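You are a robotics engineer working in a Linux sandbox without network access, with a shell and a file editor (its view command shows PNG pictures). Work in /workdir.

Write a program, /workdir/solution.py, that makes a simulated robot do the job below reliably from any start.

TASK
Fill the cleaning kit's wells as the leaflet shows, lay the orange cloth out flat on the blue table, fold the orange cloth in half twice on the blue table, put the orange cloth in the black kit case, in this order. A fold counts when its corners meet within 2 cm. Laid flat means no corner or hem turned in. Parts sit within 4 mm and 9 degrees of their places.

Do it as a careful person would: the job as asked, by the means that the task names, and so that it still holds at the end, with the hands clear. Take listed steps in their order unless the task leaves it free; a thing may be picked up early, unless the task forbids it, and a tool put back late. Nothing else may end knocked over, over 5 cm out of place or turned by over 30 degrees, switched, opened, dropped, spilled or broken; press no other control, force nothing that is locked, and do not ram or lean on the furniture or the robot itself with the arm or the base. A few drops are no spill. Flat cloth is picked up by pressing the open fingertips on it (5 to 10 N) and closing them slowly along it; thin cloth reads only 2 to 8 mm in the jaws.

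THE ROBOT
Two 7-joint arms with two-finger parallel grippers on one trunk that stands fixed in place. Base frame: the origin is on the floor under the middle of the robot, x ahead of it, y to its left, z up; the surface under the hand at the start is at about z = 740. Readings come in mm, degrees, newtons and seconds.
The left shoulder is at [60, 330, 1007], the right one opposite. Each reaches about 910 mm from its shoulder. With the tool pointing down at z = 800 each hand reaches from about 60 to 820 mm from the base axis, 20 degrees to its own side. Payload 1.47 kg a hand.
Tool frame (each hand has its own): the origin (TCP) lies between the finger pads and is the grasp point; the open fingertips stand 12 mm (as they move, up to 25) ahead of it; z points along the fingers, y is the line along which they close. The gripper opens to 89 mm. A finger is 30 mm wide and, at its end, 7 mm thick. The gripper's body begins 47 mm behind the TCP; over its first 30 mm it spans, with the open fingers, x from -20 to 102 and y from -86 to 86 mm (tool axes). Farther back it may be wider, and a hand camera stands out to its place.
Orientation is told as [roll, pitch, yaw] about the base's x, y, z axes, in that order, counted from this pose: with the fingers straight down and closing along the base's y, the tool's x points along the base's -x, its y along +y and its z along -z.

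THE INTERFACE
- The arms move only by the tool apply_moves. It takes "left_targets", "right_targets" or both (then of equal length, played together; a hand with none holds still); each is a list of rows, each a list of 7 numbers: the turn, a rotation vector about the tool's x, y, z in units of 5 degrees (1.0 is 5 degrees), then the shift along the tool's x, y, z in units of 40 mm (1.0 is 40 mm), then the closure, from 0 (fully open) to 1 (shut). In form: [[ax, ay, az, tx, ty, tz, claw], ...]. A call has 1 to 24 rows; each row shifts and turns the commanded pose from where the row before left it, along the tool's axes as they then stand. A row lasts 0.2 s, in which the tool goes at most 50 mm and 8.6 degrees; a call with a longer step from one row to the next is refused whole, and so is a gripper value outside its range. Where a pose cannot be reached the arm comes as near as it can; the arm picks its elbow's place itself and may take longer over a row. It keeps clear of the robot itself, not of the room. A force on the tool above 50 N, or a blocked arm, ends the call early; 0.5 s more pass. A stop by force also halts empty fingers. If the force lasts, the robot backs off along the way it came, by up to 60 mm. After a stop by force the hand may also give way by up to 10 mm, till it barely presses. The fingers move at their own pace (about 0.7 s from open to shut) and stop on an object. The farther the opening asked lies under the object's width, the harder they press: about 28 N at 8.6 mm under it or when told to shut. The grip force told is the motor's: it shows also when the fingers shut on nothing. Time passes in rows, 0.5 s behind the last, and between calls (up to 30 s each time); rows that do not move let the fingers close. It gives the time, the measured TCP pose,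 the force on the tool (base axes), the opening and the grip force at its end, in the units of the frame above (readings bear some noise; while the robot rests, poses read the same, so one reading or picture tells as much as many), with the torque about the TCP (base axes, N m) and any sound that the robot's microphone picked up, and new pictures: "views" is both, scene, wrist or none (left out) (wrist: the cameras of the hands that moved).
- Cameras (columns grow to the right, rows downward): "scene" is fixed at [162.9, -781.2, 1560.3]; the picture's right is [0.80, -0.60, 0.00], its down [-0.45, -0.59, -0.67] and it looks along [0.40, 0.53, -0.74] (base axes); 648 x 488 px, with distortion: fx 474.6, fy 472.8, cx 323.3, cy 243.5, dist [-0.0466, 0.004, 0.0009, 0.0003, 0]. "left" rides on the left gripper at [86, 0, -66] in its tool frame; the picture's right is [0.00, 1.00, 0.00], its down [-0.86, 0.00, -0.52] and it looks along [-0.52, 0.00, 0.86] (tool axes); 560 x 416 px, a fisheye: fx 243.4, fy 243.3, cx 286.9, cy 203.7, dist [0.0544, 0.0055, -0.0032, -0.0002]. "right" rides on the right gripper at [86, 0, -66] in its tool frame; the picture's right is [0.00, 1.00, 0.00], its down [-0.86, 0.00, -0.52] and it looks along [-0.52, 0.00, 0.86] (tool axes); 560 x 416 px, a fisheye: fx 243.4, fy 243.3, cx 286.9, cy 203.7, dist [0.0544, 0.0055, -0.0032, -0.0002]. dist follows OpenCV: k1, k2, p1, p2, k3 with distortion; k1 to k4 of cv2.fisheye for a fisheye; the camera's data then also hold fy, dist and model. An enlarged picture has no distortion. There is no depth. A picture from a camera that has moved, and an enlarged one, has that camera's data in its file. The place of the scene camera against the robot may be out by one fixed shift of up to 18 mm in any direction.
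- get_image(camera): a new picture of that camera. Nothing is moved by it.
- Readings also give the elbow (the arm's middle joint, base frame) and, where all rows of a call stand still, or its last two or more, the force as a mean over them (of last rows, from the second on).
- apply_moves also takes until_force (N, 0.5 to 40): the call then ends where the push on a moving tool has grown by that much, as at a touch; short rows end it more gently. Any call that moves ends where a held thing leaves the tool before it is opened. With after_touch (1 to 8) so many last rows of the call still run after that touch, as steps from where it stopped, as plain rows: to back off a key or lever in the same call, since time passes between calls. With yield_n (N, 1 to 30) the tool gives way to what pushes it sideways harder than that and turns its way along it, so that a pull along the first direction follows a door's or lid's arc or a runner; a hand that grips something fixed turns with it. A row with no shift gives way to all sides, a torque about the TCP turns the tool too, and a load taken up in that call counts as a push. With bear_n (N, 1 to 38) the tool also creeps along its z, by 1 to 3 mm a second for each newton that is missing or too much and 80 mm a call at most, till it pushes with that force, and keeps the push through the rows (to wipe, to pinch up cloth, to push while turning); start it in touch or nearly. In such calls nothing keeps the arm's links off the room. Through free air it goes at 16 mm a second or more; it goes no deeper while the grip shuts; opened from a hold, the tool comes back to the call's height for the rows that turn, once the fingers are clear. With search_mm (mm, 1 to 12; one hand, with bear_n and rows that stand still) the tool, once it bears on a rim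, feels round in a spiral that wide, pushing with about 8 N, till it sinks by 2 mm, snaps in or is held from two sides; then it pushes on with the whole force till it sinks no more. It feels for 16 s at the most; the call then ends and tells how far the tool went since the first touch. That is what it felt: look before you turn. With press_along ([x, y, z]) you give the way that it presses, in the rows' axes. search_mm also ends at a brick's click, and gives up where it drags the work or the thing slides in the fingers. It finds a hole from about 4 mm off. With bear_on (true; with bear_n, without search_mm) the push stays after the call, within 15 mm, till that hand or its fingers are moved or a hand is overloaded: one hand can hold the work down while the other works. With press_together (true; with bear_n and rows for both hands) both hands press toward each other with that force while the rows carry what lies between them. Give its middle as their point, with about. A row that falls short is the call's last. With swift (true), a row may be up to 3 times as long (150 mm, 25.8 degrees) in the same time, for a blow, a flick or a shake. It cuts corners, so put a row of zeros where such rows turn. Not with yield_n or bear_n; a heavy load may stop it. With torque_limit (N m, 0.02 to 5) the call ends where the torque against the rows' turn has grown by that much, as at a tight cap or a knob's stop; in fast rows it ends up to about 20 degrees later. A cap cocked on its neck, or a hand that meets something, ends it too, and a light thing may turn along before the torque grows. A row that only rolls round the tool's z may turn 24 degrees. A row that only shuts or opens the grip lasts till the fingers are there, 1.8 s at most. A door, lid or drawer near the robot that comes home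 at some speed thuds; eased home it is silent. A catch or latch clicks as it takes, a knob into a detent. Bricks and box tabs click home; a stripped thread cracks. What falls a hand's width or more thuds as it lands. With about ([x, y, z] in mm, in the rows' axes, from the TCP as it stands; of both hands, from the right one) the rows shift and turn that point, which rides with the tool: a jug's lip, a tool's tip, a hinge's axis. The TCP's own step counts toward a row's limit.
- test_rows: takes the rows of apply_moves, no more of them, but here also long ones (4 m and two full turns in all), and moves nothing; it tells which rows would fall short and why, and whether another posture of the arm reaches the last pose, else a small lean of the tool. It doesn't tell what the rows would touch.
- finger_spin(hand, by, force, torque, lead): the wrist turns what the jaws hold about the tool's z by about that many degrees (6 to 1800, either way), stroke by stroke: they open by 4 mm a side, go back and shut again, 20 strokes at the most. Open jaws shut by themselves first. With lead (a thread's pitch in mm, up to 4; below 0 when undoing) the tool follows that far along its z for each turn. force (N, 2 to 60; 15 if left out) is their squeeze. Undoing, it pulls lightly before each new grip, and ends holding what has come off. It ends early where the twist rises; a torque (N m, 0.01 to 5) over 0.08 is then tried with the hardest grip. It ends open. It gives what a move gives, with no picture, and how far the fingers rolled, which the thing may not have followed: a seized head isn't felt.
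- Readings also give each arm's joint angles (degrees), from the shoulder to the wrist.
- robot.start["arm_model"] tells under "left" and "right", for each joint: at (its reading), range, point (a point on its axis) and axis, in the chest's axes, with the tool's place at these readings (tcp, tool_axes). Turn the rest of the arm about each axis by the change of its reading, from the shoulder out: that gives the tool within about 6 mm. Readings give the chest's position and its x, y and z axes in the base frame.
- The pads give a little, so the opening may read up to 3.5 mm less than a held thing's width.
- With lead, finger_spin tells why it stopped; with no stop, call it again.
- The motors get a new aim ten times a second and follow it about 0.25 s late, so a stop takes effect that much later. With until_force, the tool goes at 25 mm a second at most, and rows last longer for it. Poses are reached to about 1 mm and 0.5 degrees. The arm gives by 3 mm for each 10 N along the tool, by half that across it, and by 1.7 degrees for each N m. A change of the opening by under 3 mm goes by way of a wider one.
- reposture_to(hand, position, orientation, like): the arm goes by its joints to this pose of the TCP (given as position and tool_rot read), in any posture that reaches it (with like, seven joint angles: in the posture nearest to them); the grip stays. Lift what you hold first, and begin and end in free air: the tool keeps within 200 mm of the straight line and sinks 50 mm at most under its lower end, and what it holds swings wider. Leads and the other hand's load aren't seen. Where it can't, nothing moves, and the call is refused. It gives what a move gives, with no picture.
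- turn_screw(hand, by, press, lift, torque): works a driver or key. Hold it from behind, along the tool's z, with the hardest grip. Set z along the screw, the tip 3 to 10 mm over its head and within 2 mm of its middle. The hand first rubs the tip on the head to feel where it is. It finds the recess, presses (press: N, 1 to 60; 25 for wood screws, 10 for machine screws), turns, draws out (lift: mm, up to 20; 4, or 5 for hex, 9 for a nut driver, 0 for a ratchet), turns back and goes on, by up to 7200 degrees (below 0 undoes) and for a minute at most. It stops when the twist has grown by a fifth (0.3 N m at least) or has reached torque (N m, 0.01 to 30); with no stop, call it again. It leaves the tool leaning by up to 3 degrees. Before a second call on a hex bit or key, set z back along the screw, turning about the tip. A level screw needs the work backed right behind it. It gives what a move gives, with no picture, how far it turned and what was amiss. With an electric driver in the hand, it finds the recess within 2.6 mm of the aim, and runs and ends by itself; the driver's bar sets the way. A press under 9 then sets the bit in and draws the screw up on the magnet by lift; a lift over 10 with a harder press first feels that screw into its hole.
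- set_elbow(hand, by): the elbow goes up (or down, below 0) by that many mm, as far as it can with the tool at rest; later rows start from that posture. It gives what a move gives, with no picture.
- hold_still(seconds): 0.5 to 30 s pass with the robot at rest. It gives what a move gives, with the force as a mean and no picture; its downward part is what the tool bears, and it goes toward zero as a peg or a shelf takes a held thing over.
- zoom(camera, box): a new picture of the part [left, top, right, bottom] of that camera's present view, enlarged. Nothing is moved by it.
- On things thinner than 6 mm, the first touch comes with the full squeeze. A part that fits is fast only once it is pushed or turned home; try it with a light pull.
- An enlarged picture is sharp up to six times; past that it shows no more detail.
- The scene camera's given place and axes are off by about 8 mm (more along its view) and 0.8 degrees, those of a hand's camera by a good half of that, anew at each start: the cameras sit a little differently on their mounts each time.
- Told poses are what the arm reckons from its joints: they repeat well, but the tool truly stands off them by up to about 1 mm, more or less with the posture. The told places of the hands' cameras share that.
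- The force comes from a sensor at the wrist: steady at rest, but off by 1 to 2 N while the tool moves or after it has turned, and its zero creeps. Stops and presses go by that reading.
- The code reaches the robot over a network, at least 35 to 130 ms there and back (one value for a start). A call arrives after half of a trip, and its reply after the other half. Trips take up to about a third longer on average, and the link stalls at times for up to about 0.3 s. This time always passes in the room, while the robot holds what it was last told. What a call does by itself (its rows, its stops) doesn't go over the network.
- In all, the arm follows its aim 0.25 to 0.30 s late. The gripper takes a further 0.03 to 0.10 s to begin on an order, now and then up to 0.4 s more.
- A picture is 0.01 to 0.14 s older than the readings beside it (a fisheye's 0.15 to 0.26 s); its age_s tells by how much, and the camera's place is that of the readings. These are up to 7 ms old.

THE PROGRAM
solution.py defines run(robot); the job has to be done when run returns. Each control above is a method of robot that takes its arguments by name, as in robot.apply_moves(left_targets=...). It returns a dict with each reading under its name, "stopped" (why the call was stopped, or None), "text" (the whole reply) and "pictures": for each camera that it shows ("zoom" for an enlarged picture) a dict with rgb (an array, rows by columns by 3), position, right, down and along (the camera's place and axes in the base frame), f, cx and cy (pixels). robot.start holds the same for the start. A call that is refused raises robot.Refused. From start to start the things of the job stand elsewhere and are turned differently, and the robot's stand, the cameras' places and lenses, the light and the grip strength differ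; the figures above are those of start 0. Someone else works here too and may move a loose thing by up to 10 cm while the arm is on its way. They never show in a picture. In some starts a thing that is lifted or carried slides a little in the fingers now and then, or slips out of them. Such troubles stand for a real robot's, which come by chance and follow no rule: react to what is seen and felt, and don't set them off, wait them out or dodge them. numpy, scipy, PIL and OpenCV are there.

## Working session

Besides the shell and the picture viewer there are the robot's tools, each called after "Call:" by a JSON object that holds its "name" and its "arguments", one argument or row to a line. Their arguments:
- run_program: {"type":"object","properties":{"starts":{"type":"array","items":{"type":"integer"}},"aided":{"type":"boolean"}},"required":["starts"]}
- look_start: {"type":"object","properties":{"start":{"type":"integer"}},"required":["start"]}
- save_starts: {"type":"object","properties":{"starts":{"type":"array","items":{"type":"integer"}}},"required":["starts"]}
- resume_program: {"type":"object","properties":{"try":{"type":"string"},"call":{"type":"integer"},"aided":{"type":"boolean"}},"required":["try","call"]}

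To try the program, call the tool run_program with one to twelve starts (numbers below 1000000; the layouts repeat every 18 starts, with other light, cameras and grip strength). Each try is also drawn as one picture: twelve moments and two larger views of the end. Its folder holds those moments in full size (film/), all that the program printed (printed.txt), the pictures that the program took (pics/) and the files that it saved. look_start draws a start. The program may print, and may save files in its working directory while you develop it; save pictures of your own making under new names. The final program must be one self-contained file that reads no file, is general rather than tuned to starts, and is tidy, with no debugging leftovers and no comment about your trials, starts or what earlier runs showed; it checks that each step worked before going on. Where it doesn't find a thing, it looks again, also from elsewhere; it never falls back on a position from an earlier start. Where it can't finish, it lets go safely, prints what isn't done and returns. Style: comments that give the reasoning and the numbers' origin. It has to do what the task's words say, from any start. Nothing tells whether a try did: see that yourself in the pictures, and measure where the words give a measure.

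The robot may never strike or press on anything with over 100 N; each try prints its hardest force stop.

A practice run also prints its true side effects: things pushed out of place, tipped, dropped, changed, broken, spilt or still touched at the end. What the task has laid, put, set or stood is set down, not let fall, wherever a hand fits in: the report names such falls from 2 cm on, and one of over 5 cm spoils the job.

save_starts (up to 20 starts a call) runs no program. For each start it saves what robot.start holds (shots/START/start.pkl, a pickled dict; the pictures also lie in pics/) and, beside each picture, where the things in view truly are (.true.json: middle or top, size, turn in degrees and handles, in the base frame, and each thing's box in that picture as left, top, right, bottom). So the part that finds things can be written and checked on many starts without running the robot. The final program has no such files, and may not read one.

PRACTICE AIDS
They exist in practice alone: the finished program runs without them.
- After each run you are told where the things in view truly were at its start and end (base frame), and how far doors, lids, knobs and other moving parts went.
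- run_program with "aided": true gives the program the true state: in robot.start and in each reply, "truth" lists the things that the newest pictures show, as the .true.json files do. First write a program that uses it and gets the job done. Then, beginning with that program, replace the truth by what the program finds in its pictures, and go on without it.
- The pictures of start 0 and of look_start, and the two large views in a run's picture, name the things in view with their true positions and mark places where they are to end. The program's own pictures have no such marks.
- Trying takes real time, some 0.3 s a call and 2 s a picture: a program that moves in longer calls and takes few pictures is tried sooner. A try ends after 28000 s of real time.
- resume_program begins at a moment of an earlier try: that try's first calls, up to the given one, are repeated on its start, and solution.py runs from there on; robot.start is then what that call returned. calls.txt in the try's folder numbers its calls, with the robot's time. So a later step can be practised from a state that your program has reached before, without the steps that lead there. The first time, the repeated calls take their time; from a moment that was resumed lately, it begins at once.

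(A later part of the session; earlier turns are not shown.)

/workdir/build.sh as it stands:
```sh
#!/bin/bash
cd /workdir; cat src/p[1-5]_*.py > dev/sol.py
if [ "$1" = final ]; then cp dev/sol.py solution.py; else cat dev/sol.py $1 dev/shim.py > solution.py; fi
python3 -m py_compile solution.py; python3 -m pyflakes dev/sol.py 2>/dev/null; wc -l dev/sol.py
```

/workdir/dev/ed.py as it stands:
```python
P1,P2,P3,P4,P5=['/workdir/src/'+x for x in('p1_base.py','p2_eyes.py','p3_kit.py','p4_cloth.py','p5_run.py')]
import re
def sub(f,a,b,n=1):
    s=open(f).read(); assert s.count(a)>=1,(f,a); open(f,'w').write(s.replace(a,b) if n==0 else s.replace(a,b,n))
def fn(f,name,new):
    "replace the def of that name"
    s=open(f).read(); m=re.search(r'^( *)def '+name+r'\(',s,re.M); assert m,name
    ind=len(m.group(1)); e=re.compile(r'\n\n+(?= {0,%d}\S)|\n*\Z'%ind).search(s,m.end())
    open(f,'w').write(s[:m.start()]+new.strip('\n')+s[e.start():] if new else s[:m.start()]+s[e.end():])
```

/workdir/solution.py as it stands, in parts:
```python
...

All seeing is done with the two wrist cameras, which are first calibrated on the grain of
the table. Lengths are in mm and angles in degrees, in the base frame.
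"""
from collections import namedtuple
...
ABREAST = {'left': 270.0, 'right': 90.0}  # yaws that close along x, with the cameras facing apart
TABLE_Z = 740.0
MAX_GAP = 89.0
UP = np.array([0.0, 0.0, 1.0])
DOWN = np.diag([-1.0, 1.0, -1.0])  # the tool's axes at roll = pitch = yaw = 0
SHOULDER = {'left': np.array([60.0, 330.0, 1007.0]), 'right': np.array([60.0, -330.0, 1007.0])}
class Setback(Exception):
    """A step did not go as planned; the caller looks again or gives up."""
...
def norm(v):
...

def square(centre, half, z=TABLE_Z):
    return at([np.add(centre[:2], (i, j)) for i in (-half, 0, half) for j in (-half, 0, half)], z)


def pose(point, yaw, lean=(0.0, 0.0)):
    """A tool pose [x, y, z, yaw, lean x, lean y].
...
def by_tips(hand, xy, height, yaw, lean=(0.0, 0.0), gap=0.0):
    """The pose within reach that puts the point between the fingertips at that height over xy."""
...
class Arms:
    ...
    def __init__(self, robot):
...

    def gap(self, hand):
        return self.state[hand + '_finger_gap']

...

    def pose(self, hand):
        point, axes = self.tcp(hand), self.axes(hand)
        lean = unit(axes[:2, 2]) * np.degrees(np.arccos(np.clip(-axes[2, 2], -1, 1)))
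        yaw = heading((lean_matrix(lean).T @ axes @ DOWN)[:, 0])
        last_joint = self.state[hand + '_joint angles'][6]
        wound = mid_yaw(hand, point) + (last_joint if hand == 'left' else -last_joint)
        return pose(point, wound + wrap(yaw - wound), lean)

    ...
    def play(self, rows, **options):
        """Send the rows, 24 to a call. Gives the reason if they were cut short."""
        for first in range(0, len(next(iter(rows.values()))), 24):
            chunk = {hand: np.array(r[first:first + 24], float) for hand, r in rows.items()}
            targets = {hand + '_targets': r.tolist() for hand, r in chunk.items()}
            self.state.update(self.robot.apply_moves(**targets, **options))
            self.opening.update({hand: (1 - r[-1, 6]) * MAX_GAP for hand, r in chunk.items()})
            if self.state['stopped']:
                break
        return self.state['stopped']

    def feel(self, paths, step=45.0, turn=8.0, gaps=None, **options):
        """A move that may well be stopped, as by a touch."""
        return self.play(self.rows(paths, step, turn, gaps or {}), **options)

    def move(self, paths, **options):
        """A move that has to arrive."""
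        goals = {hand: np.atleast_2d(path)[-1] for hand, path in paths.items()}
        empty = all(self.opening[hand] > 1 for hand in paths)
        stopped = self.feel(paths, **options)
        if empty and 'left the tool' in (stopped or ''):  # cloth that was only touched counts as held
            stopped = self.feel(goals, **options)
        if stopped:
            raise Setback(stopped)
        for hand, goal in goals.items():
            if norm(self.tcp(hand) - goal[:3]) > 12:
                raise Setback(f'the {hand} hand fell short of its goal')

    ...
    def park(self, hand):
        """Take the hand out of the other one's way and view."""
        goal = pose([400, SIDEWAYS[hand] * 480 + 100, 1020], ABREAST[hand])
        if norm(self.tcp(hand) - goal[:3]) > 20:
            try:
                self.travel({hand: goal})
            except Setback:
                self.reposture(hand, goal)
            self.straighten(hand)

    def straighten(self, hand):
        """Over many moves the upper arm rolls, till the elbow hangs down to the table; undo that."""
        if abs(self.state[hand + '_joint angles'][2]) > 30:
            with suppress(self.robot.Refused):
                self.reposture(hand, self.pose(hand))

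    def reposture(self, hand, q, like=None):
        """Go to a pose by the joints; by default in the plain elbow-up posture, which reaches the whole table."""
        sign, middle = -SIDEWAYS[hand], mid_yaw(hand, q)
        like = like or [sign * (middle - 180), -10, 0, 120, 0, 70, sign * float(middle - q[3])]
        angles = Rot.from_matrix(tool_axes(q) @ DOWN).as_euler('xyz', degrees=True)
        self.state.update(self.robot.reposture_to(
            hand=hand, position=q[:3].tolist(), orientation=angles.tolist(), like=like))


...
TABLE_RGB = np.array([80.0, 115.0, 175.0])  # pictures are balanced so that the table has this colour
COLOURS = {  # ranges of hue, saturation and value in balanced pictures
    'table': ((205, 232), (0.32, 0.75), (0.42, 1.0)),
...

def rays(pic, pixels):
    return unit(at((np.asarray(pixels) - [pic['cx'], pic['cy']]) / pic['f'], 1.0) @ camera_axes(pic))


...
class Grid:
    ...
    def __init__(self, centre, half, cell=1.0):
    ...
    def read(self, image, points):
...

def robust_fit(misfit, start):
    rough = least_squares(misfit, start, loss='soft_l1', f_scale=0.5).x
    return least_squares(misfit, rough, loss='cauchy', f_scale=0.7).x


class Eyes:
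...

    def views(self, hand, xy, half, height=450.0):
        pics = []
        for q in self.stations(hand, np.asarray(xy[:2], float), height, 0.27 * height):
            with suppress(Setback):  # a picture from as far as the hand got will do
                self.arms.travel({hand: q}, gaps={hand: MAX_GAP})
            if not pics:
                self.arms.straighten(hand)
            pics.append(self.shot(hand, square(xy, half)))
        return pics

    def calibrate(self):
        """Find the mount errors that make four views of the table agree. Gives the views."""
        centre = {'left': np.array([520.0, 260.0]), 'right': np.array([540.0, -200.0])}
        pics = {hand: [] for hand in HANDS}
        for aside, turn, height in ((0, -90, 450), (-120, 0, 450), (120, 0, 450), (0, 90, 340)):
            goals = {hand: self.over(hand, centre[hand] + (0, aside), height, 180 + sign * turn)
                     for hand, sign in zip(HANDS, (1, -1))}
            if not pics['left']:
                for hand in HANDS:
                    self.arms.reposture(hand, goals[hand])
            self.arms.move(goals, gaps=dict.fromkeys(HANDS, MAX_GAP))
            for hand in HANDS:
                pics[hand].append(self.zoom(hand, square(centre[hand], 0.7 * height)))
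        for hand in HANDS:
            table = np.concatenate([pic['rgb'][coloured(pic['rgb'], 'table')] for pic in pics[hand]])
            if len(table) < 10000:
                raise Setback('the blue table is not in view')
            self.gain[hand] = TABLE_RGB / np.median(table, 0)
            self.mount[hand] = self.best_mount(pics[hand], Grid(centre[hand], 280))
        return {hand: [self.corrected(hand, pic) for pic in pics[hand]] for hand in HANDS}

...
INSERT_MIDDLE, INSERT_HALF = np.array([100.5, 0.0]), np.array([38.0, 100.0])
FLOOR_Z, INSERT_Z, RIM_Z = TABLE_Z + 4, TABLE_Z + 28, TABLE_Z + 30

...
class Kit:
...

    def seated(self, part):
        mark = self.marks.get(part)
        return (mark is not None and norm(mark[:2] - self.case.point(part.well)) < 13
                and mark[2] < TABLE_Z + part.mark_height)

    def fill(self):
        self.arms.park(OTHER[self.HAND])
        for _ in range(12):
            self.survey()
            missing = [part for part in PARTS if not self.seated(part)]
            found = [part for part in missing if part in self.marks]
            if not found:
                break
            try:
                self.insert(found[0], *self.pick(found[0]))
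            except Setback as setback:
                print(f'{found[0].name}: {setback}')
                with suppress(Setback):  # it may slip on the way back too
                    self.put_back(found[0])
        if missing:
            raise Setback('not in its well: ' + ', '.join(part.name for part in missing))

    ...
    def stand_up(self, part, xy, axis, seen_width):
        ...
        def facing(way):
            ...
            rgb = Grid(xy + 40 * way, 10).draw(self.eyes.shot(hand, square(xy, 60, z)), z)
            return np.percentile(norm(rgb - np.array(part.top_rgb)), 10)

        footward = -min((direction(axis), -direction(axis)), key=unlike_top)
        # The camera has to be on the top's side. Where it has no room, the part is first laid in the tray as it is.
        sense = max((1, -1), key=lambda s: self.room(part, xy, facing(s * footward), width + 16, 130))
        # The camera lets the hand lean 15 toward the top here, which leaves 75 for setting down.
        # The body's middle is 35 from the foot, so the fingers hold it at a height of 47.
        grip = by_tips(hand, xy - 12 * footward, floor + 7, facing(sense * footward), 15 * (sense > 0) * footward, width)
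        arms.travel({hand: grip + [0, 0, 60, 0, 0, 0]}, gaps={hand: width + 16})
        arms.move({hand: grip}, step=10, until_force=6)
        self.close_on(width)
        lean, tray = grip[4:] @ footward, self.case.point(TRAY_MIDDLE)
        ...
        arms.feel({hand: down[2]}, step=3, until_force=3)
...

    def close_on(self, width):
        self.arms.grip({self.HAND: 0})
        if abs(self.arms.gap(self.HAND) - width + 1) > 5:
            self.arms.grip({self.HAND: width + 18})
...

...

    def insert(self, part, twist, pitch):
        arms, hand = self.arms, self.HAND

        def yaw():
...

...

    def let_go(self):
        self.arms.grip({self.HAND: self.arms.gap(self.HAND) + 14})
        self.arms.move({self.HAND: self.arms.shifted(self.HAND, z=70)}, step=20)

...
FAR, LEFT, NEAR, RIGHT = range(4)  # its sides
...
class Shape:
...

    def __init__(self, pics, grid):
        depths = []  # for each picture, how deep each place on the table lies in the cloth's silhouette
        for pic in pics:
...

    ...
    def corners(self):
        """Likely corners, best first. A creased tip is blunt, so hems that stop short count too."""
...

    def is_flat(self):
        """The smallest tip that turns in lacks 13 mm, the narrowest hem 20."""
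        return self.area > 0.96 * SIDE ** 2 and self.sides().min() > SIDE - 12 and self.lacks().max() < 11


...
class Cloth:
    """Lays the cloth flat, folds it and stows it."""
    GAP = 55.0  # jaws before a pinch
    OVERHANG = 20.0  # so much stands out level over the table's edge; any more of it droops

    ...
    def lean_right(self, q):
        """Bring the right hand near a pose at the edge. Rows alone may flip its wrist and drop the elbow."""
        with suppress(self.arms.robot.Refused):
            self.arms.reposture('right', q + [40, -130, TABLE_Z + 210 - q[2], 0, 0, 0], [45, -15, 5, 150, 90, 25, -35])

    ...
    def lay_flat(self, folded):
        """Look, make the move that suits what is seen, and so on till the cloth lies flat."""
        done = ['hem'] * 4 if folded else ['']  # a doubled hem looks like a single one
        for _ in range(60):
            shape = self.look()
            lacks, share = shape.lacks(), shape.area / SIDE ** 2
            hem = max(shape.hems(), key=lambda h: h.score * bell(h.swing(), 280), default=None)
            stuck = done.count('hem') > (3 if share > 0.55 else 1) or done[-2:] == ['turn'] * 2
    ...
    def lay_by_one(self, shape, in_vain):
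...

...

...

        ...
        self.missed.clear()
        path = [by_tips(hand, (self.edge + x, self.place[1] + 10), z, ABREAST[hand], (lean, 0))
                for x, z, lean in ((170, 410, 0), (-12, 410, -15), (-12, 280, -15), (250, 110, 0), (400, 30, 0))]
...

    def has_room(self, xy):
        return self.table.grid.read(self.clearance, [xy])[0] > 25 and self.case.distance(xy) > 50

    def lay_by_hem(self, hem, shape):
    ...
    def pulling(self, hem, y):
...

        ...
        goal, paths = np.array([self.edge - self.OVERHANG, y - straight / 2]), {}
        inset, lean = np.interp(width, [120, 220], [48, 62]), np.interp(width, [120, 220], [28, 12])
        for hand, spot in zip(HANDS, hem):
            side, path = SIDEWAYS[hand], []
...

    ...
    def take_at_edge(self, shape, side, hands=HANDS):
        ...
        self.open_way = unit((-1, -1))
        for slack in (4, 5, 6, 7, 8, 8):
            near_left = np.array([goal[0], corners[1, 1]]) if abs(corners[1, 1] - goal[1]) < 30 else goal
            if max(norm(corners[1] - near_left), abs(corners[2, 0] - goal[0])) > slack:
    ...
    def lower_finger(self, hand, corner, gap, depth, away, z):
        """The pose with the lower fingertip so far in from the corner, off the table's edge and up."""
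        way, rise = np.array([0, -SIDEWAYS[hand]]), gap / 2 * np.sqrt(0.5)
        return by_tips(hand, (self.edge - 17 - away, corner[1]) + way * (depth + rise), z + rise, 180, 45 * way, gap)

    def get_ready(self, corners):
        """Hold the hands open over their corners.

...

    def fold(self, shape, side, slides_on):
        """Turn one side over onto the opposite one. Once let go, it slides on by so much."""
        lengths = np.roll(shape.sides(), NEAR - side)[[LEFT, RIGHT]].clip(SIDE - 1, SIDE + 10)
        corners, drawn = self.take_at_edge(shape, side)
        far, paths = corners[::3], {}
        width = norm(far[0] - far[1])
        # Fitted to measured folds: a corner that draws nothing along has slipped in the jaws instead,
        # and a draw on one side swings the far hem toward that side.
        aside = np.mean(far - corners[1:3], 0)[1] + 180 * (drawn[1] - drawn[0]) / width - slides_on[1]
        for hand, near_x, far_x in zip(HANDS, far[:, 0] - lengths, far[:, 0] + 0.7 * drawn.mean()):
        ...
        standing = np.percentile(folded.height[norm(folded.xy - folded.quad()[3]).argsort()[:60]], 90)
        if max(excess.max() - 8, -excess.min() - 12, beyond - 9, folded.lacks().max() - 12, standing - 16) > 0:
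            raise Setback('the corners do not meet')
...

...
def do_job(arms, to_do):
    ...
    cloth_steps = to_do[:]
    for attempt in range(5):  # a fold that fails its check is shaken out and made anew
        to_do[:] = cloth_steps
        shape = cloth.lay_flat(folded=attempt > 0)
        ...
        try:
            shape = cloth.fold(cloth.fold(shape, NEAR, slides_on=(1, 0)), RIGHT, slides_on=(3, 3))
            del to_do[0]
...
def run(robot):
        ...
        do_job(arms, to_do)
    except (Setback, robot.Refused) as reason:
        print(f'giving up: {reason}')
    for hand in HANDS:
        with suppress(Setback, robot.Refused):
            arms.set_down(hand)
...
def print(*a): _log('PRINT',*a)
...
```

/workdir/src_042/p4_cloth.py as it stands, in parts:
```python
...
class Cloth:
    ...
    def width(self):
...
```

```bash
cd /workdir/dev; cat > _e.py <<'EOF'
from ed import *
# ---------------- p1
sub(P1,'''All seeing is done with the two wrist cameras, which are first calibrated on the grain of
the table. Lengths are in mm and angles in degrees, in the base frame.
''','''Things are found with the two wrist cameras, which are first calibrated on the grain of the
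table. A pinch from above creases the cloth for good, and creased corners don't meet. So its
corners are slid out over the table's near edge and taken there, by both faces.

Lengths are in mm, angles in degrees and forces in newtons, in the base frame.
''')
sub(P1,'''TABLE_Z = 740.0
MAX_GAP = 89.0
UP = np.array([0.0, 0.0, 1.0])
DOWN''','''
# From the robot's description.
TABLE_Z = 740.0
MAX_GAP = 89.0
DOWN''')
sub(P1,'''def square(centre, half, z=TABLE_Z):
''','''def square(centre, half, z=TABLE_Z):
    """Nine points that span a level square."""
''')
sub(P1,'''    def gap(self, hand):
''','''    def order(self, control, **arguments):
        try:
            self.state.update(control(**arguments))
        except self.robot.Refused as refusal:
            raise Setback(refusal) from None

    def gap(self, hand):
''')
sub(P1,'self.state.update(self.robot.apply_moves(**targets, **options))','self.order(self.robot.apply_moves, **targets, **options)')
sub(P1,'''        self.state.update(self.robot.reposture_to(
            hand=hand, position=q[:3].tolist(), orientation=angles.tolist(), like=like))''',
'''        self.order(self.robot.reposture_to, hand=hand, position=q[:3].tolist(), orientation=angles.tolist(), like=like)''')
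sub(P1,'with suppress(self.robot.Refused):','with suppress(Setback):')
sub(P1,'''"""A move that may well be stopped, as by a touch."""''','''"""A move that may well be stopped, as by a touch. A row may go 50 mm and 8.6 degrees."""''')
sub(P1,'''"""A move that has to arrive."""''','''"""A move that has to arrive, within the 12 mm that an arm gives under 40 N."""''')
sub(P1,'''    def pose(self, hand):
''','''    def pose(self, hand):
        """The present pose; the last joint's reading tells which turn the yaw is in."""
''')
sub(P1,'''"""Take the hand out of the other one's way and view."""''','''"""Take the hand out of the other one's way and view, and above the leaflet, which stands 265 high."""''')
# ---------------- p2
sub(P2,"COLOURS = {  # ranges of hue, saturation and value in balanced pictures","COLOURS = {  # ranges of hue, saturation and value, read off balanced pictures and widened for shade")
sub(P2,'''def rays(pic, pixels):
''','''def rays(pic, pixels):
    """For enlarged pictures, which have no distortion."""
''')
sub(P2,'''def robust_fit(misfit, start):
''','''def robust_fit(misfit, start):
    """Least squares for misfits of about half a millimetre, with false matches among them."""
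''')
sub(P2,"        centre = {'left': np.array([520.0, 260.0]), 'right': np.array([540.0, -200.0])}\n",
"        # Each hand looks at the middle of its own reach, far enough apart to move at the same time.\n        centre = {'left': np.array([520.0, 260.0]), 'right': np.array([540.0, -200.0])}\n")
sub(P2,'''    def views(self, hand, xy, half, height=450.0):
''','''    def views(self, hand, xy, half, height=450.0):
        """Three pictures of the square round xy, each from some 15 degrees off the vertical."""
''')
# ---------------- p3
sub(P3,"""        grip = by_tips(hand, xy - 12 * footward, floor + 7, facing(sense * footward), 15 * (sense > 0) * footward, width)
""","""        yaw = facing(sense * footward)
        grip = by_tips(hand, xy - 12 * footward, floor + 7, yaw, 15 * (sense > 0) * footward, width)
""")
sub(P3,'''    def seated(self, part):
''','''    def seated(self, part):
        """The wells lie 60 apart, and a mark is triangulated to about 8."""
''')
sub(P3,'''    def fill(self):
''','''    def fill(self):
        """Survey, seat the first part that is missing, and so on: four goes for each part."""
''')
sub(P3,'''    def close_on(self, width):
''','''    def close_on(self, width):
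        """The pads give, so the opening may read up to 3.5 under the width."""
''')
sub(P3,'''    def insert(self, part, twist, pitch):
''','''    def insert(self, part, twist, pitch):
        """The wells leave under 1 mm of play, so the rim is measured from right above and then felt for."""
''')
sub(P3,'''    def let_go(self):
''','''    def let_go(self):
        """Open by 7 a side only, for the neighbouring parts."""
''')
# ---------------- p4
sub(P4,'with suppress(self.arms.robot.Refused):\n            self.arms.reposture(\'right\', q + [40, -130, TABLE_Z + 210 - q[2], 0, 0, 0], [45, -15, 5, 150, 90, 25, -35])',
'''elbow_up = [45, -15, 5, 150, 90, 25, -35]  # the joint angles of that pose by the arm model
        with suppress(Setback):
            self.arms.reposture('right', q + [40, -130, TABLE_Z + 210 - q[2], 0, 0, 0], elbow_up)''')
sub(P4,'''    def __init__(self, pics, grid):
        depths = []''','''    def __init__(self, pics, grid):
        depths = []''')
sub(P4,'''    def is_flat(self):
        """The smallest tip that turns in lacks 13 mm, the narrowest hem 20."""''','''    def is_flat(self):
        """The cloth is too stiff to turn in less than a hem of 20 mm or a tip of 13."""''')
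sub(P4,'''    GAP = 55.0  # jaws before a pinch
''','''    GAP = 55.0  # jaws before a pinch: room for a ridge with flanks of 20 or more
''')
sub(P4,'''        """Look, make the move that suits what is seen, and so on till the cloth lies flat."""
''','''        """Look, make the move that suits what is seen, and so on till the cloth lies flat.

        A heap is hung from one spot till a hem shows, then from hems till it is open. Four
        hems go once round the cloth; if they haven't opened it, it is hung from one spot again.
        """
''')
sub(P4,'''    def has_room(self, xy):
''','''    def has_room(self, xy):
        """Half a finger's width and a margin from the table's edge, half the knuckles' from the case."""
''')
sub(P4,'''        path = [by_tips(hand, (self.edge + x''','''        # From 52 inside a corner it hangs 370 long. Its end is let down beside the table and drawn up over the edge.
        path = [by_tips(hand, (self.edge + x''')
sub(P4,'''        inset, lean = np.interp(width, [120, 220], [48, 62]), np.interp(width, [120, 220], [28, 12])
''','''        # On a short hem the hands lean apart, since their bodies are wider than the room between the fingers.
        inset, lean = np.interp(width, [120, 220], [48, 62]), np.interp(width, [120, 220], [28, 12])
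''')
sub(P4,"        for slack in (4, 5, 6, 7, 8, 8):\n","        for slack in (4, 5, 6, 7, 8, 8):  # a slide is good to about 3, and the jaws can do with 8\n")
sub(P4,'''        """The pose with the lower fingertip so far in from the corner, off the table's edge and up."""
''','''        """The pose with the lower fingertip so far in from the corner, off the table's edge and up.

        The hand comes from the side and leans by 45, at which its body still clears the
        table. At 17 from the edge the finger's flank passes it by 2.
        """
''')
sub(P4,'''        # Fitted to measured folds: a corner that draws nothing along has slipped in the jaws instead,
        # and a draw on one side swings the far hem toward that side.
''','''        # A draw on one side turns the cloth about a point near its middle, some 180 from the far
        # hem. Only 0.7 of a draw counts, as a corner that draws less has slipped in the jaws instead.
''')
sub(P4,'''    def fold(self, shape, side, slides_on):
        """Turn one side over onto the opposite one. Once let go, it slides on by so much."""''',
'''    def fold(self, shape, side, slack):
        """Turn one side over onto the opposite one, and give the new shape."""''')
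sub(P4,'''        far, paths = corners[::3], {}
''','''        far, paths = corners[::3], {}
        slides_on = (1, 0) if side == NEAR else (3, 3)  # in x and y once let go; a doubled side is springier
''')
sub(P4,"standing - 16) > 0:","standing - 16) > slack:")
# ---------------- p5
sub(P5,"cloth.fold(cloth.fold(shape, NEAR, slides_on=(1, 0)), RIGHT, slides_on=(3, 3))","cloth.fold(cloth.fold(shape, NEAR, slack=attempt), RIGHT, slack=attempt)")
sub(P5,"    for attempt in range(5):  # a fold that fails its check is shaken out and made anew\n",
"    # A fold that fails its check is shaken out and made anew. That adds creases, so each time\n    # the check gives up 1 mm of its margin.\n    for attempt in range(5):\n")
sub(P5,"    except (Setback, robot.Refused) as reason:\n","    except Exception as reason:  # whatever it is, the hands have to let go and come clear\n")
sub(P5,"with suppress(Setback, robot.Refused):","with suppress(Setback):")
EOF
python3 _e.py; cd ..; grep -n "UP\b" src/*.py; ./build.sh final; awk 'length>120{print FILENAME": "FNR": "length}' src/*.py; python3 - <<'E'
import re,ast
s=open('/workdir/solution.py').read()
t=ast.parse(s)
for n in ast.walk(t):
    if isinstance(n,(ast.FunctionDef,ast.ClassDef)) and len(re.findall(r'\b'+n.name+r'\b',s))<2: print('unused',n.name)
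for m in set(re.findall(r'\b[A-Z][A-Z_]{2,}\b',s)):
    if len(re.findall(r'\b'+m+r'\b',s))<2: print('unused',m)
E
```

```text
1611 dev/sol.py
unused FAR
unused MORPH_ELLIPSE
unused DIST_HUBER
unused BORDER_CONSTANT
unused TM_CCOEFF_NORMED
unused CHAIN_APPROX_NONE
unused RETR_EXTERNAL
unused INTER_LINEAR
unused RIM_Z
```

```bash
cd /workdir/dev; cat > _e.py <<'EOF'
from ed import *
sub(P3,"FLOOR_Z, INSERT_Z, RIM_Z = TABLE_Z + 4, TABLE_Z + 28, TABLE_Z + 30","FLOOR_Z, INSERT_Z = TABLE_Z + 4, TABLE_Z + 28")
sub(P4,'''        # A draw on one side turns the cloth about a point near its middle, some 180 from the far
        # hem. Only 0.7 of a draw counts, as a corner that draws less has slipped in the jaws instead.
''','')
sub(P4,'''        slides_on = (1, 0) if side == NEAR else (3, 3)  # in x and y once let go; a doubled side is springier
''','''        # Empirical figures for this cloth: once let go, a side slides on, and a doubled one more so.
        # A draw on one side swings the far hem about a point 180 nearer. Only 0.7 of a draw counts,
        # as a corner that draws less along has slipped in the jaws instead.
        slides_on = (1, 0) if side == NEAR else (3, 3)
''')
EOF
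python3 _e.py; cd ..; ./build.sh final; grep -n "open(\|pickle\|truth" solution.py
```

```text
1612 dev/sol.py
```

Call:
{"name": "run_program", "arguments": {
  "starts": [234,235,236,237,238,239,240,241,242,243,244,245]
}}

```text
start 234: the program ran to its end; ended at 777 s after 370 calls; force stops 0; side effects: none; picture: runs/058_start234/film.png
truly, at the start (base frame, mm): solvent bottle middle [653.0, -310.0, 784.0], turned 165.0 degrees; swab tube middle [674.0, -152.0, 781.0], turned 86.0 degrees; reel cleaner middle [671.0, -207.0, 776.0], turned -148.0 degrees; orange cloth middle [622.0, 219.0, 757.0], its own corners [[572.0, 295.0, 746.0], [615.0, 216.0, 741.0], [558.0, 186.0, 757.0], [682.0, 321.0, 741.0]], 26% lying open; blue table top [680.0, 50.0, 740.0], turned -90.0 degrees; black kit case top [490.0, -204.0, 744.0], turned -90.0 degrees
truly, at the end (base frame, mm): solvent bottle middle [553.0, -341.0, 787.0], turned -165.0 degrees; swab tube middle [493.0, -343.0, 785.0], turned 176.0 degrees; reel cleaner middle [431.0, -343.0, 780.0], turned -90.0 degrees; orange cloth middle [483.0, -200.0, 751.0], its own corners [[408.0, -143.0, 750.0], [411.0, -134.0, 745.0], [411.0, -134.0, 746.0], [412.0, -135.0, 750.0]], 25% lying open; blue table top [680.0, 50.0, 740.0], turned -90.0 degrees; black kit case top [490.0, -204.0, 744.0], turned -90.0 degrees; black kit case middle [490.0, -240.0, 755.0], turned -90.0 degrees
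all done

start 235: the program ran to its end; ended at 508 s after 245 calls; force stops 0; side effects: none; picture: runs/058_start235/film.png
truly, at the start (base frame, mm): solvent bottle middle [537.0, -41.0, 784.0], turned 46.0 degrees; swab tube middle [670.0, -228.0, 781.0], turned -96.0 degrees; reel cleaner middle [629.0, -166.0, 776.0], turned -54.0 degrees; orange cloth middle [458.0, 291.0, 760.0], its own corners [[374.0, 351.0, 745.0], [448.0, 292.0, 741.0], [411.0, 231.0, 757.0], [523.0, 401.0, 741.0]], 26% lying open; blue table top [630.0, 50.0, 740.0], turned -90.0 degrees; black kit case top [440.0, -204.0, 744.0], turned -90.0 degrees
truly, at the end (base frame, mm): solvent bottle middle [503.0, -343.0, 787.0], turned 46.0 degrees; swab tube middle [443.0, -342.0, 785.0], turned -21.0 degrees; reel cleaner middle [380.0, -341.0, 780.0], turned -91.0 degrees; orange cloth middle [434.0, -202.0, 752.0], its own corners [[365.0, -127.0, 745.0], [371.0, -131.0, 750.0], [371.0, -130.0, 748.0], [368.0, -125.0, 746.0]], 25% lying open; blue table top [630.0, 50.0, 740.0], turned -90.0 degrees; black kit case top [440.0, -204.0, 744.0], turned -90.0 degrees; black kit case middle [440.0, -240.0, 755.0], turned -90.0 degrees
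all done

start 236: the program ran to its end; ended at 1048 s after 479 calls; force stops 0; side effects: none; picture: runs/058_start236/film.png
truly, at the start (base frame, mm): solvent bottle middle [680.0, -24.0, 784.0], turned 11.0 degrees; swab tube middle [710.0, -333.0, 781.0], turned -45.0 degrees; reel cleaner middle [627.0, -67.0, 776.0], turned 90.0 degrees; orange cloth middle [570.0, 229.0, 762.0], its own corners [[528.0, 309.0, 748.0], [550.0, 232.0, 742.0], [522.0, 230.0, 758.0], [668.0, 296.0, 741.0]], 24% lying open; blue table top [680.0, 100.0, 740.0], turned -90.0 degrees; black kit case top [490.0, -154.0, 744.0], turned -90.0 degrees
truly, at the end (base frame, mm): solvent bottle middle [553.0, -293.0, 787.0], turned -19.0 degrees; swab tube middle [491.0, -293.0, 785.0], turned 14.0 degrees; reel cleaner middle [430.0, -291.0, 780.0], turned 90.0 degrees; orange cloth middle [483.0, -149.0, 751.0], its own corners [[414.0, -81.0, 748.0], [412.0, -82.0, 747.0], [409.0, -82.0, 745.0], [413.0, -84.0, 752.0]], 24% lying open; blue table top [680.0, 100.0, 740.0], turned -90.0 degrees; black kit case top [490.0, -154.0, 744.0], turned -90.0 degrees; black kit case middle [490.0, -190.0, 755.0], turned -90.0 degrees
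laying the cloth flat: the hem is not in the fingers
all done

start 237: the program ran to its end; ended at 722 s after 331 calls; force stops 0; side effects: none; picture: runs/058_start237/film.png
truly, at the start (base frame, mm): solvent bottle middle [631.0, -355.0, 784.0], turned 75.0 degrees; swab tube middle [706.0, -317.0, 781.0], turned -6.0 degrees; reel cleaner middle [725.0, -165.0, 776.0], turned 62.0 degrees; orange cloth middle [508.0, 220.0, 761.0], its own corners [[413.0, 243.0, 752.0], [482.0, 205.0, 743.0], [539.0, 124.0, 784.0], [545.0, 347.0, 741.0]], 28% lying open; blue table top [680.0, 0.0, 740.0], turned -90.0 degrees; black kit case top [490.0, -254.0, 744.0], turned -90.0 degrees; black kit case middle [490.0, -290.0, 755.0], turned -90.0 degrees
truly, at the end (base frame, mm): solvent bottle middle [552.0, -394.0, 787.0], turned 78.0 degrees; swab tube middle [491.0, -393.0, 785.0], turned 56.0 degrees; reel cleaner middle [431.0, -393.0, 780.0], turned -90.0 degrees; orange cloth middle [482.0, -254.0, 752.0], its own corners [[415.0, -186.0, 753.0], [413.0, -185.0, 745.0], [416.0, -181.0, 746.0], [421.0, -180.0, 749.0]], 24% lying open; blue table top [680.0, 0.0, 740.0], turned -90.0 degrees; black kit case top [490.0, -254.0, 744.0], turned -90.0 degrees; black kit case middle [490.0, -290.0, 755.0], turned -90.0 degrees
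all done

start 238: the program ran to its end; ended at 658 s after 307 calls; force stops 0; side effects: none; picture: runs/058_start238/film.png
truly, at the start (base frame, mm): solvent bottle middle [627.0, 14.0, 784.0], turned 64.0 degrees; swab tube middle [694.0, -134.0, 781.0], turned -88.0 degrees; reel cleaner middle [501.0, -49.0, 776.0], turned -50.0 degrees; orange cloth middle [490.0, 271.0, 760.0], its own corners [[418.0, 324.0, 754.0], [483.0, 266.0, 741.0], [466.0, 242.0, 796.0], [532.0, 374.0, 741.0]], 28% lying open; blue table top [630.0, 50.0, 740.0], turned -90.0 degrees; black kit case top [440.0, -204.0, 744.0], turned -90.0 degrees
truly, at the end (base frame, mm): solvent bottle middle [503.0, -343.0, 787.0], turned 58.0 degrees; swab tube middle [442.0, -343.0, 785.0], turned -13.0 degrees; reel cleaner middle [380.0, -343.0, 780.0], turned -91.0 degrees; orange cloth middle [427.0, -197.0, 750.0], its own corners [[359.0, -126.0, 747.0], [355.0, -128.0, 747.0], [354.0, -135.0, 749.0], [358.0, -126.0, 745.0]], 24% lying open; blue table top [630.0, 50.0, 740.0], turned -90.0 degrees; black kit case top [440.0, -204.0, 744.0], turned -90.0 degrees; black kit case middle [440.0, -240.0, 755.0], turned -90.0 degrees
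reel cleaner: stopped in row 11 (right hand): the held thing left the tool; the commanded pose is now the measured one
reel cleaner: it had fallen over
all done

start 239: the program ran to its end; ended at 851 s after 373 calls; force stops 0; side effects: none; picture: runs/058_start239/film.png
truly, at the start (base frame, mm): solvent bottle middle [693.0, -269.0, 784.0], turned -67.0 degrees; swab tube middle [524.0, -36.0, 781.0], turned 71.0 degrees; reel cleaner middle [626.0, -447.0, 776.0], turned 17.0 degrees; orange cloth middle [603.0, 328.0, 761.0], its own corners [[553.0, 406.0, 751.0], [573.0, 321.0, 742.0], [526.0, 288.0, 741.0], [687.0, 381.0, 741.0]], 22% lying open; blue table top [680.0, 50.0, 740.0], turned -90.0 degrees; black kit case top [490.0, -204.0, 744.0], turned -90.0 degrees
truly, at the end (base frame, mm): solvent bottle middle [553.0, -343.0, 787.0], turned -7.0 degrees; swab tube middle [493.0, -343.0, 785.0], turned 72.0 degrees; reel cleaner middle [431.0, -342.0, 780.0], turned -90.0 degrees; orange cloth middle [482.0, -199.0, 751.0], its own corners [[416.0, -129.0, 747.0], [414.0, -130.0, 748.0], [406.0, -135.0, 753.0], [412.0, -128.0, 745.0]], 25% lying open; blue table top [680.0, 50.0, 740.0], turned -90.0 degrees; black kit case top [490.0, -204.0, 744.0], turned -90.0 degrees; black kit case middle [490.0, -240.0, 755.0], turned -90.0 degrees
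all done

start 240: the program ran to its end; ended at 549 s after 262 calls; force stops 0; side effects: none; picture: runs/058_start240/film.png
truly, at the start (base frame, mm): solvent bottle middle [772.0, -178.0, 784.0], turned -80.0 degrees; swab tube middle [632.0, -241.0, 781.0], turned -50.0 degrees; reel cleaner middle [650.0, -147.0, 776.0], turned -125.0 degrees; orange cloth middle [637.0, 254.0, 761.0], its own corners [[560.0, 306.0, 745.0], [633.0, 255.0, 741.0], [591.0, 197.0, 751.0], [675.0, 352.0, 741.0]], 26% lying open; blue table top [680.0, 50.0, 740.0], turned -90.0 degrees; black kit case top [490.0, -204.0, 744.0], turned -90.0 degrees; black kit case middle [490.0, -240.0, 755.0], turned -90.0 degrees
truly, at the end (base frame, mm): solvent bottle middle [553.0, -343.0, 787.0], turned 170.0 degrees; swab tube middle [491.0, -341.0, 785.0], turned -79.0 degrees; reel cleaner middle [429.0, -343.0, 780.0], turned 90.0 degrees; orange cloth middle [480.0, -210.0, 753.0], its own corners [[415.0, -131.0, 745.0], [418.0, -142.0, 749.0], [420.0, -141.0, 748.0], [419.0, -131.0, 747.0]], 24% lying open; blue table top [680.0, 50.0, 740.0], turned -90.0 degrees; black kit case top [490.0, -204.0, 744.0], turned -90.0 degrees; black kit case middle [490.0, -240.0, 755.0], turned -90.0 degrees
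all done

start 241: the program ran to its end; ended at 599 s after 284 calls; force stops 0; side effects: none; picture: runs/058_start241/film.png
truly, at the start (base frame, mm): solvent bottle middle [596.0, -453.0, 784.0], turned -128.0 degrees; swab tube middle [600.0, -164.0, 781.0], turned -80.0 degrees; reel cleaner middle [660.0, -323.0, 776.0], turned -153.0 degrees; orange cloth middle [560.0, 223.0, 760.0], its own corners [[465.0, 248.0, 745.0], [535.0, 204.0, 743.0], [538.0, 180.0, 763.0], [597.0, 333.0, 741.0]], 28% lying open; blue table top [630.0, 0.0, 740.0], turned -90.0 degrees; black kit case top [440.0, -254.0, 744.0], turned -90.0 degrees
truly, at the end (base frame, mm): solvent bottle middle [503.0, -393.0, 787.0], turned -158.0 degrees; swab tube middle [442.0, -392.0, 785.0], turned -80.0 degrees; reel cleaner middle [381.0, -393.0, 780.0], turned 90.0 degrees; orange cloth middle [430.0, -252.0, 750.0], its own corners [[360.0, -183.0, 746.0], [362.0, -181.0, 747.0], [361.0, -184.0, 749.0], [359.0, -186.0, 745.0]], 26% lying open; blue table top [630.0, 0.0, 740.0], turned -90.0 degrees; black kit case top [440.0, -254.0, 744.0], turned -90.0 degrees; black kit case middle [440.0, -290.0, 755.0], turned -90.0 degrees
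all done

start 242: the program ran to its end; ended at 667 s after 299 calls; force stops 0; side effects: none; picture: runs/058_start242/film.png
truly, at the start (base frame, mm): solvent bottle middle [619.0, -145.0, 784.0], turned -22.0 degrees; swab tube middle [497.0, 12.0, 781.0], turned 122.0 degrees; reel cleaner middle [627.0, -321.0, 776.0], turned -85.0 degrees; orange cloth middle [477.0, 284.0, 760.0], its own corners [[394.0, 337.0, 751.0], [457.0, 282.0, 741.0], [451.0, 176.0, 742.0], [566.0, 378.0, 741.0]], 30% lying open; blue table top [580.0, 50.0, 740.0], turned -90.0 degrees; black kit case top [390.0, -204.0, 744.0], turned -90.0 degrees
truly, at the end (base frame, mm): solvent bottle middle [451.0, -342.0, 787.0], turned -82.0 degrees; swab tube middle [393.0, -341.0, 785.0], turned 122.0 degrees; reel cleaner middle [329.0, -343.0, 780.0], turned -90.0 degrees; orange cloth middle [379.0, -201.0, 754.0], its own corners [[321.0, -129.0, 747.0], [320.0, -133.0, 754.0], [320.0, -124.0, 745.0], [323.0, -125.0, 747.0]], 23% lying open; blue table top [580.0, 50.0, 740.0], turned -90.0 degrees; black kit case top [390.0, -203.0, 744.0], turned -90.0 degrees; black kit case middle [390.0, -240.0, 755.0], turned -90.0 degrees; leaflet middle [783.0, -254.0, 873.0], turned -94.0 degrees
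all done

start 243: the program ran to its end; ended at 627 s after 291 calls; force stops 0; side effects: none; picture: runs/058_start243/film.png
truly, at the start (base frame, mm): solvent bottle middle [554.0, -192.0, 784.0], turned -25.0 degrees; swab tube middle [607.0, -64.0, 781.0], turned 113.0 degrees; reel cleaner middle [578.0, 102.0, 776.0], turned 12.0 degrees; orange cloth middle [485.0, 337.0, 759.0], its own corners [[421.0, 406.0, 751.0], [480.0, 346.0, 741.0], [425.0, 300.0, 745.0], [563.0, 425.0, 741.0]], 27% lying open; blue table top [580.0, 150.0, 740.0], turned -90.0 degrees; black kit case top [390.0, -104.0, 744.0], turned -90.0 degrees; black kit case middle [390.0, -140.0, 755.0], turned -90.0 degrees; leaflet middle [770.0, -97.0, 873.0], turned -96.0 degrees
truly, at the end (base frame, mm): solvent bottle middle [451.0, -243.0, 787.0], turned -70.0 degrees; swab tube middle [393.0, -243.0, 785.0], turned 35.0 degrees; reel cleaner middle [329.0, -243.0, 780.0], turned -90.0 degrees; orange cloth middle [381.0, -104.0, 750.0], its own corners [[315.0, -35.0, 748.0], [314.0, -36.0, 751.0], [317.0, -28.0, 745.0], [322.0, -27.0, 746.0]], 25% lying open; blue table top [580.0, 150.0, 740.0], turned -90.0 degrees; black kit case top [390.0, -104.0, 744.0], turned -90.0 degrees; black kit case middle [390.0, -140.0, 755.0], turned -90.0 degrees
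all done

start 244: the program ran to its end; ended at 600 s after 288 calls; force stops 0; side effects: none; picture: runs/058_start244/film.png
truly, at the start (base frame, mm): solvent bottle middle [618.0, -241.0, 784.0], turned 92.0 degrees; swab tube middle [560.0, -54.0, 781.0], turned 76.0 degrees; reel cleaner middle [547.0, -149.0, 776.0], turned -161.0 degrees; orange cloth middle [464.0, 318.0, 763.0], its own corners [[417.0, 395.0, 748.0], [450.0, 317.0, 741.0], [405.0, 286.0, 741.0], [549.0, 385.0, 741.0]], 24% lying open; blue table top [580.0, 150.0, 740.0], turned -90.0 degrees; black kit case top [390.0, -104.0, 744.0], turned -90.0 degrees
truly, at the end (base frame, mm): solvent bottle middle [453.0, -241.0, 787.0], turned 137.0 degrees; swab tube middle [393.0, -242.0, 785.0], turned 60.0 degrees; reel cleaner middle [330.0, -243.0, 780.0], turned 89.0 degrees; orange cloth middle [377.0, -105.0, 753.0], its own corners [[319.0, -27.0, 745.0], [323.0, -30.0, 749.0], [326.0, -27.0, 748.0], [323.0, -25.0, 746.0]], 23% lying open; blue table top [580.0, 150.0, 740.0], turned -90.0 degrees; black kit case top [390.0, -104.0, 744.0], turned -90.0 degrees; black kit case middle [390.0, -140.0, 755.0], turned -90.0 degrees
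laying the cloth flat: the hem is not in the fingers
all done

start 245: the program ran to its end; ended at 622 s after 285 calls; force stops 0; side effects: none; picture: runs/058_start245/film.png
truly, at the start (base frame, mm): solvent bottle middle [543.0, 54.0, 784.0], turned -87.0 degrees; swab tube middle [616.0, 94.0, 781.0], turned -34.0 degrees; reel cleaner middle [638.0, -83.0, 776.0], turned -155.0 degrees; orange cloth middle [465.0, 390.0, 759.0], its own corners [[398.0, 460.0, 741.0], [461.0, 399.0, 741.0], [403.0, 354.0, 751.0], [546.0, 485.0, 741.0]], 26% lying open; blue table top [580.0, 150.0, 740.0], turned -90.0 degrees; black kit case top [407.0, -246.0, 744.0], turned 1.0 degrees; leaflet middle [799.0, -99.0, 873.0], turned -88.0 degrees; black kit case middle [444.0, -245.0, 755.0], turned 1.0 degrees
truly, at the end (base frame, mm): solvent bottle middle [545.0, -181.0, 787.0], turned -87.0 degrees; swab tube middle [547.0, -240.0, 785.0], turned -63.0 degrees; reel cleaner middle [547.0, -303.0, 780.0], turned -179.0 degrees; orange cloth middle [403.0, -246.0, 749.0], its own corners [[331.0, -183.0, 748.0], [330.0, -184.0, 751.0], [327.0, -178.0, 745.0], [330.0, -175.0, 746.0]], 25% lying open; blue table top [580.0, 150.0, 740.0], turned -90.0 degrees; black kit case top [407.0, -246.0, 744.0], turned 1.0 degrees; black kit case middle [444.0, -245.0, 755.0], turned 1.0 degrees
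all done
```

```bash
cd /workdir; cp solution.py final_058.py; cp -r src src_058; ls runs/058_start238; python3 - <<'E'
import numpy as np
K={234:[[408,-143,750],[411,-134,745],[411,-134,746],[412,-135,750]],235:[[365,-127,745],[371,-131,750],[371,-130,748],[368,-125,746]],236:[[414,-81,748],[412,-82,747],[409,-82,745],[413,-84,752]],237:[[415,-186,753],[413,-185,745],[416,-181,746],[421,-180,749]],238:[[359,-126,747],[355,-128,747],[354,-135,749],[358,-126,745]],239:[[416,-129,747],[414,-130,748],[406,-135,753],[412,-128,745]],240:[[415,-131,745],[418,-142,749],[420,-141,748],[419,-131,747]],241:[[360,-183,746],[362,-181,747],[361,-184,749],[359,-186,745]],242:[[321,-129,747],[320,-133,754],[320,-124,745],[323,-125,747]],243:[[315,-35,748],[314,-36,751],[317,-28,745],[322,-27,746]],244:[[319,-27,745],[323,-30,749],[326,-27,748],[323,-25,746]],245:[[331,-183,748],[330,-184,751],[327,-178,745],[330,-175,746]]}
for s,k in K.items(): k=np.array(k); print(s,round(np.linalg.norm(k[:,None]-k,axis=2).max(),1),end='; ')
E
```

```text
calls.txt
film
film.png
pics
printed.txt
solution.py
234 10.7; 235 8.8; 236 8.3; 237 10.2; 238 10.6; 239 13.1; 240 12.1; 241 6.2; 242 12.7; 243 13.0; 244 7.6; 245 10.3; 
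```

View /workdir/runs/058_start238/film.png

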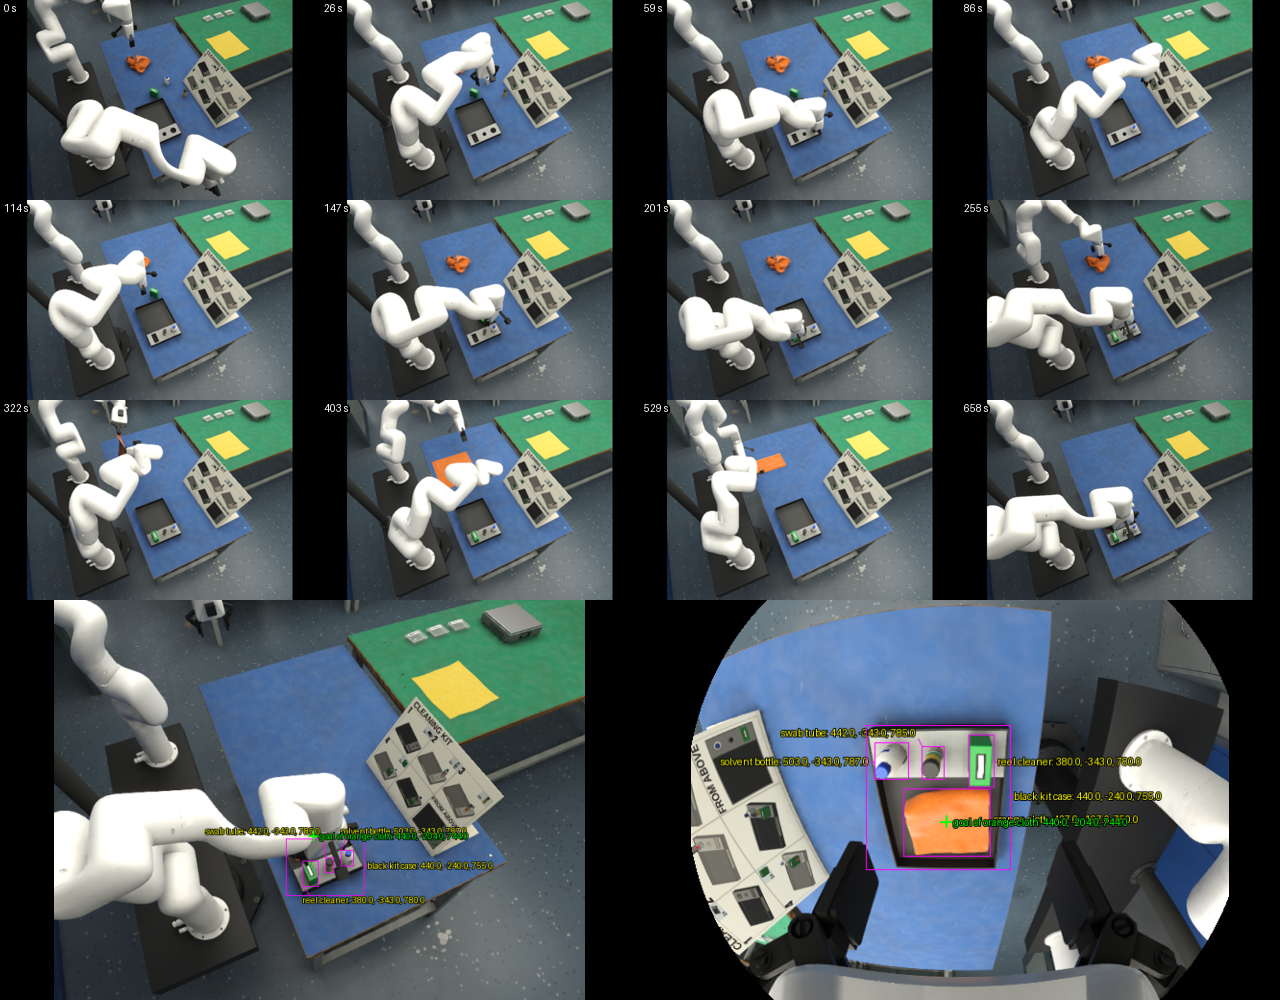

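```bash
cd /workdir; ls runs/058_start238/pics | head -70 | tr '\n' ' '; ls runs/058_start238/pics | wc -l; ls shots | head -30 | tr '\n' ' '; cat shots/0/pics/*scene*.true.json | head -c 2500; ls pics | head -80 | tr '\n' ' '
```

```text
000_left.json 000_left.png 000_right.json 000_right.png 000_scene.json 000_scene.png 002_scene.json 002_scene.png 003_left.json 003_left.png 004_right.json 004_right.png 009_zoom.json 009_zoom.png 010_zoom.json 010_zoom.png 012_zoom.json 012_zoom.png 013_zoom.json 013_zoom.png 016_zoom.json 016_zoom.png 017_zoom.json 017_zoom.png 019_zoom.json 019_zoom.png 020_zoom.json 020_zoom.png 026_zoom.json 026_zoom.png 028_zoom.json 028_zoom.png 030_zoom.json 030_zoom.png 033_zoom.json 033_zoom.png 035_zoom.json 035_zoom.png 042_zoom.json 042_zoom.png 051_zoom.json 051_zoom.png 053_zoom.json 053_zoom.png 056_zoom.json 056_zoom.png 058_zoom.json 058_zoom.png 061_zoom.json 061_zoom.png 067_zoom.json 067_zoom.png 077_zoom.json 077_zoom.png 079_zoom.json 079_zoom.png 081_zoom.json 081_zoom.png 084_zoom.json 084_zoom.png 086_zoom.json 086_zoom.png 094_zoom.json 094_zoom.png 096_zoom.json 096_zoom.png 098_zoom.json 098_zoom.png 101_zoom.json 101_zoom.png 172
0 1 10 11 12 13 14 15 16 17 2 3 4 5 6 7 8 9 {"time_s": 0.0, "things": [{"name": "solvent bottle", "centre": [653.0, -310.0, 784.0], "size": [34.0, 34.0, 87.0], "yaw": 165.0, "tilt": 0, "foot_top_z": [740.0, 827.0], "box": [364, 240, 382, 275]}, {"name": "swab tube", "centre": [674.0, -152.0, 781.0], "size": [23.0, 23.0, 82.0], "yaw": 86.0, "tilt": 0, "foot_top_z": [740.0, 822.0], "box": [330, 196, 341, 228]}, {"name": "reel cleaner", "centre": [671.0, -207.0, 776.0], "size": [56.0, 28.0, 72.0], "yaw": -148.0, "tilt": 0, "foot_top_z": [740.0, 812.0], "box": [339, 208, 360, 248]}, {"name": "orange cloth",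 "centre": [622.0, 219.0, 757.0], "corners": [[582.0, 122.0, 753.0], [704.0, 207.0, 754.0], [682.0, 321.0, 741.0], [572.0, 295.0, 746.0]], "top_z": 794.0, "own_corners": [[572.0, 295.0, 746.0], [615.0, 216.0, 741.0], [558.0, 186.0, 757.0], [682.0, 321.0, 741.0]], "lies_open": 0.26, "box": [209, 135, 265, 177]}, {"name": "blue table", "top": [680.0, 50.0, 740.0], "size": [1180.0, 680.0], "yaw": -90.0}, {"name": "black kit case", "top": [490.0, -204.0, 744.0], "size": [198.0, 194.0], "yaw": -90.0}, {"name": "black kit case", "centre": [490.0, -240.0, 755.0], "size": [280.0, 204.0, 30.0], "yaw": -90.0, "tilt": 0, "foot_top_z": [740.0, 770.0], "box": [218, 218, 373, 354]}]}a.png b.png m_left_0.png m_left_1.png m_right_0.png m_right_1.png m_scene_0.png m_scene_1.png 
```

```bash
cd /workdir; python3 dev/mont.py pics/a.png 3 560 runs/058_start238/pics/{026,028,030,051,079,101}_zoom.png; python3 - <<'E'
import cv2,glob
im=cv2.imread(sorted(glob.glob('/workdir/runs/058_start238/film/*'))[9]); print(im.shape, sorted(glob.glob('/workdir/runs/058_start238/film/*'))[9])
E
```

```text
(400, 640, 3) /workdir/runs/058_start238/film/09_403s.png
```

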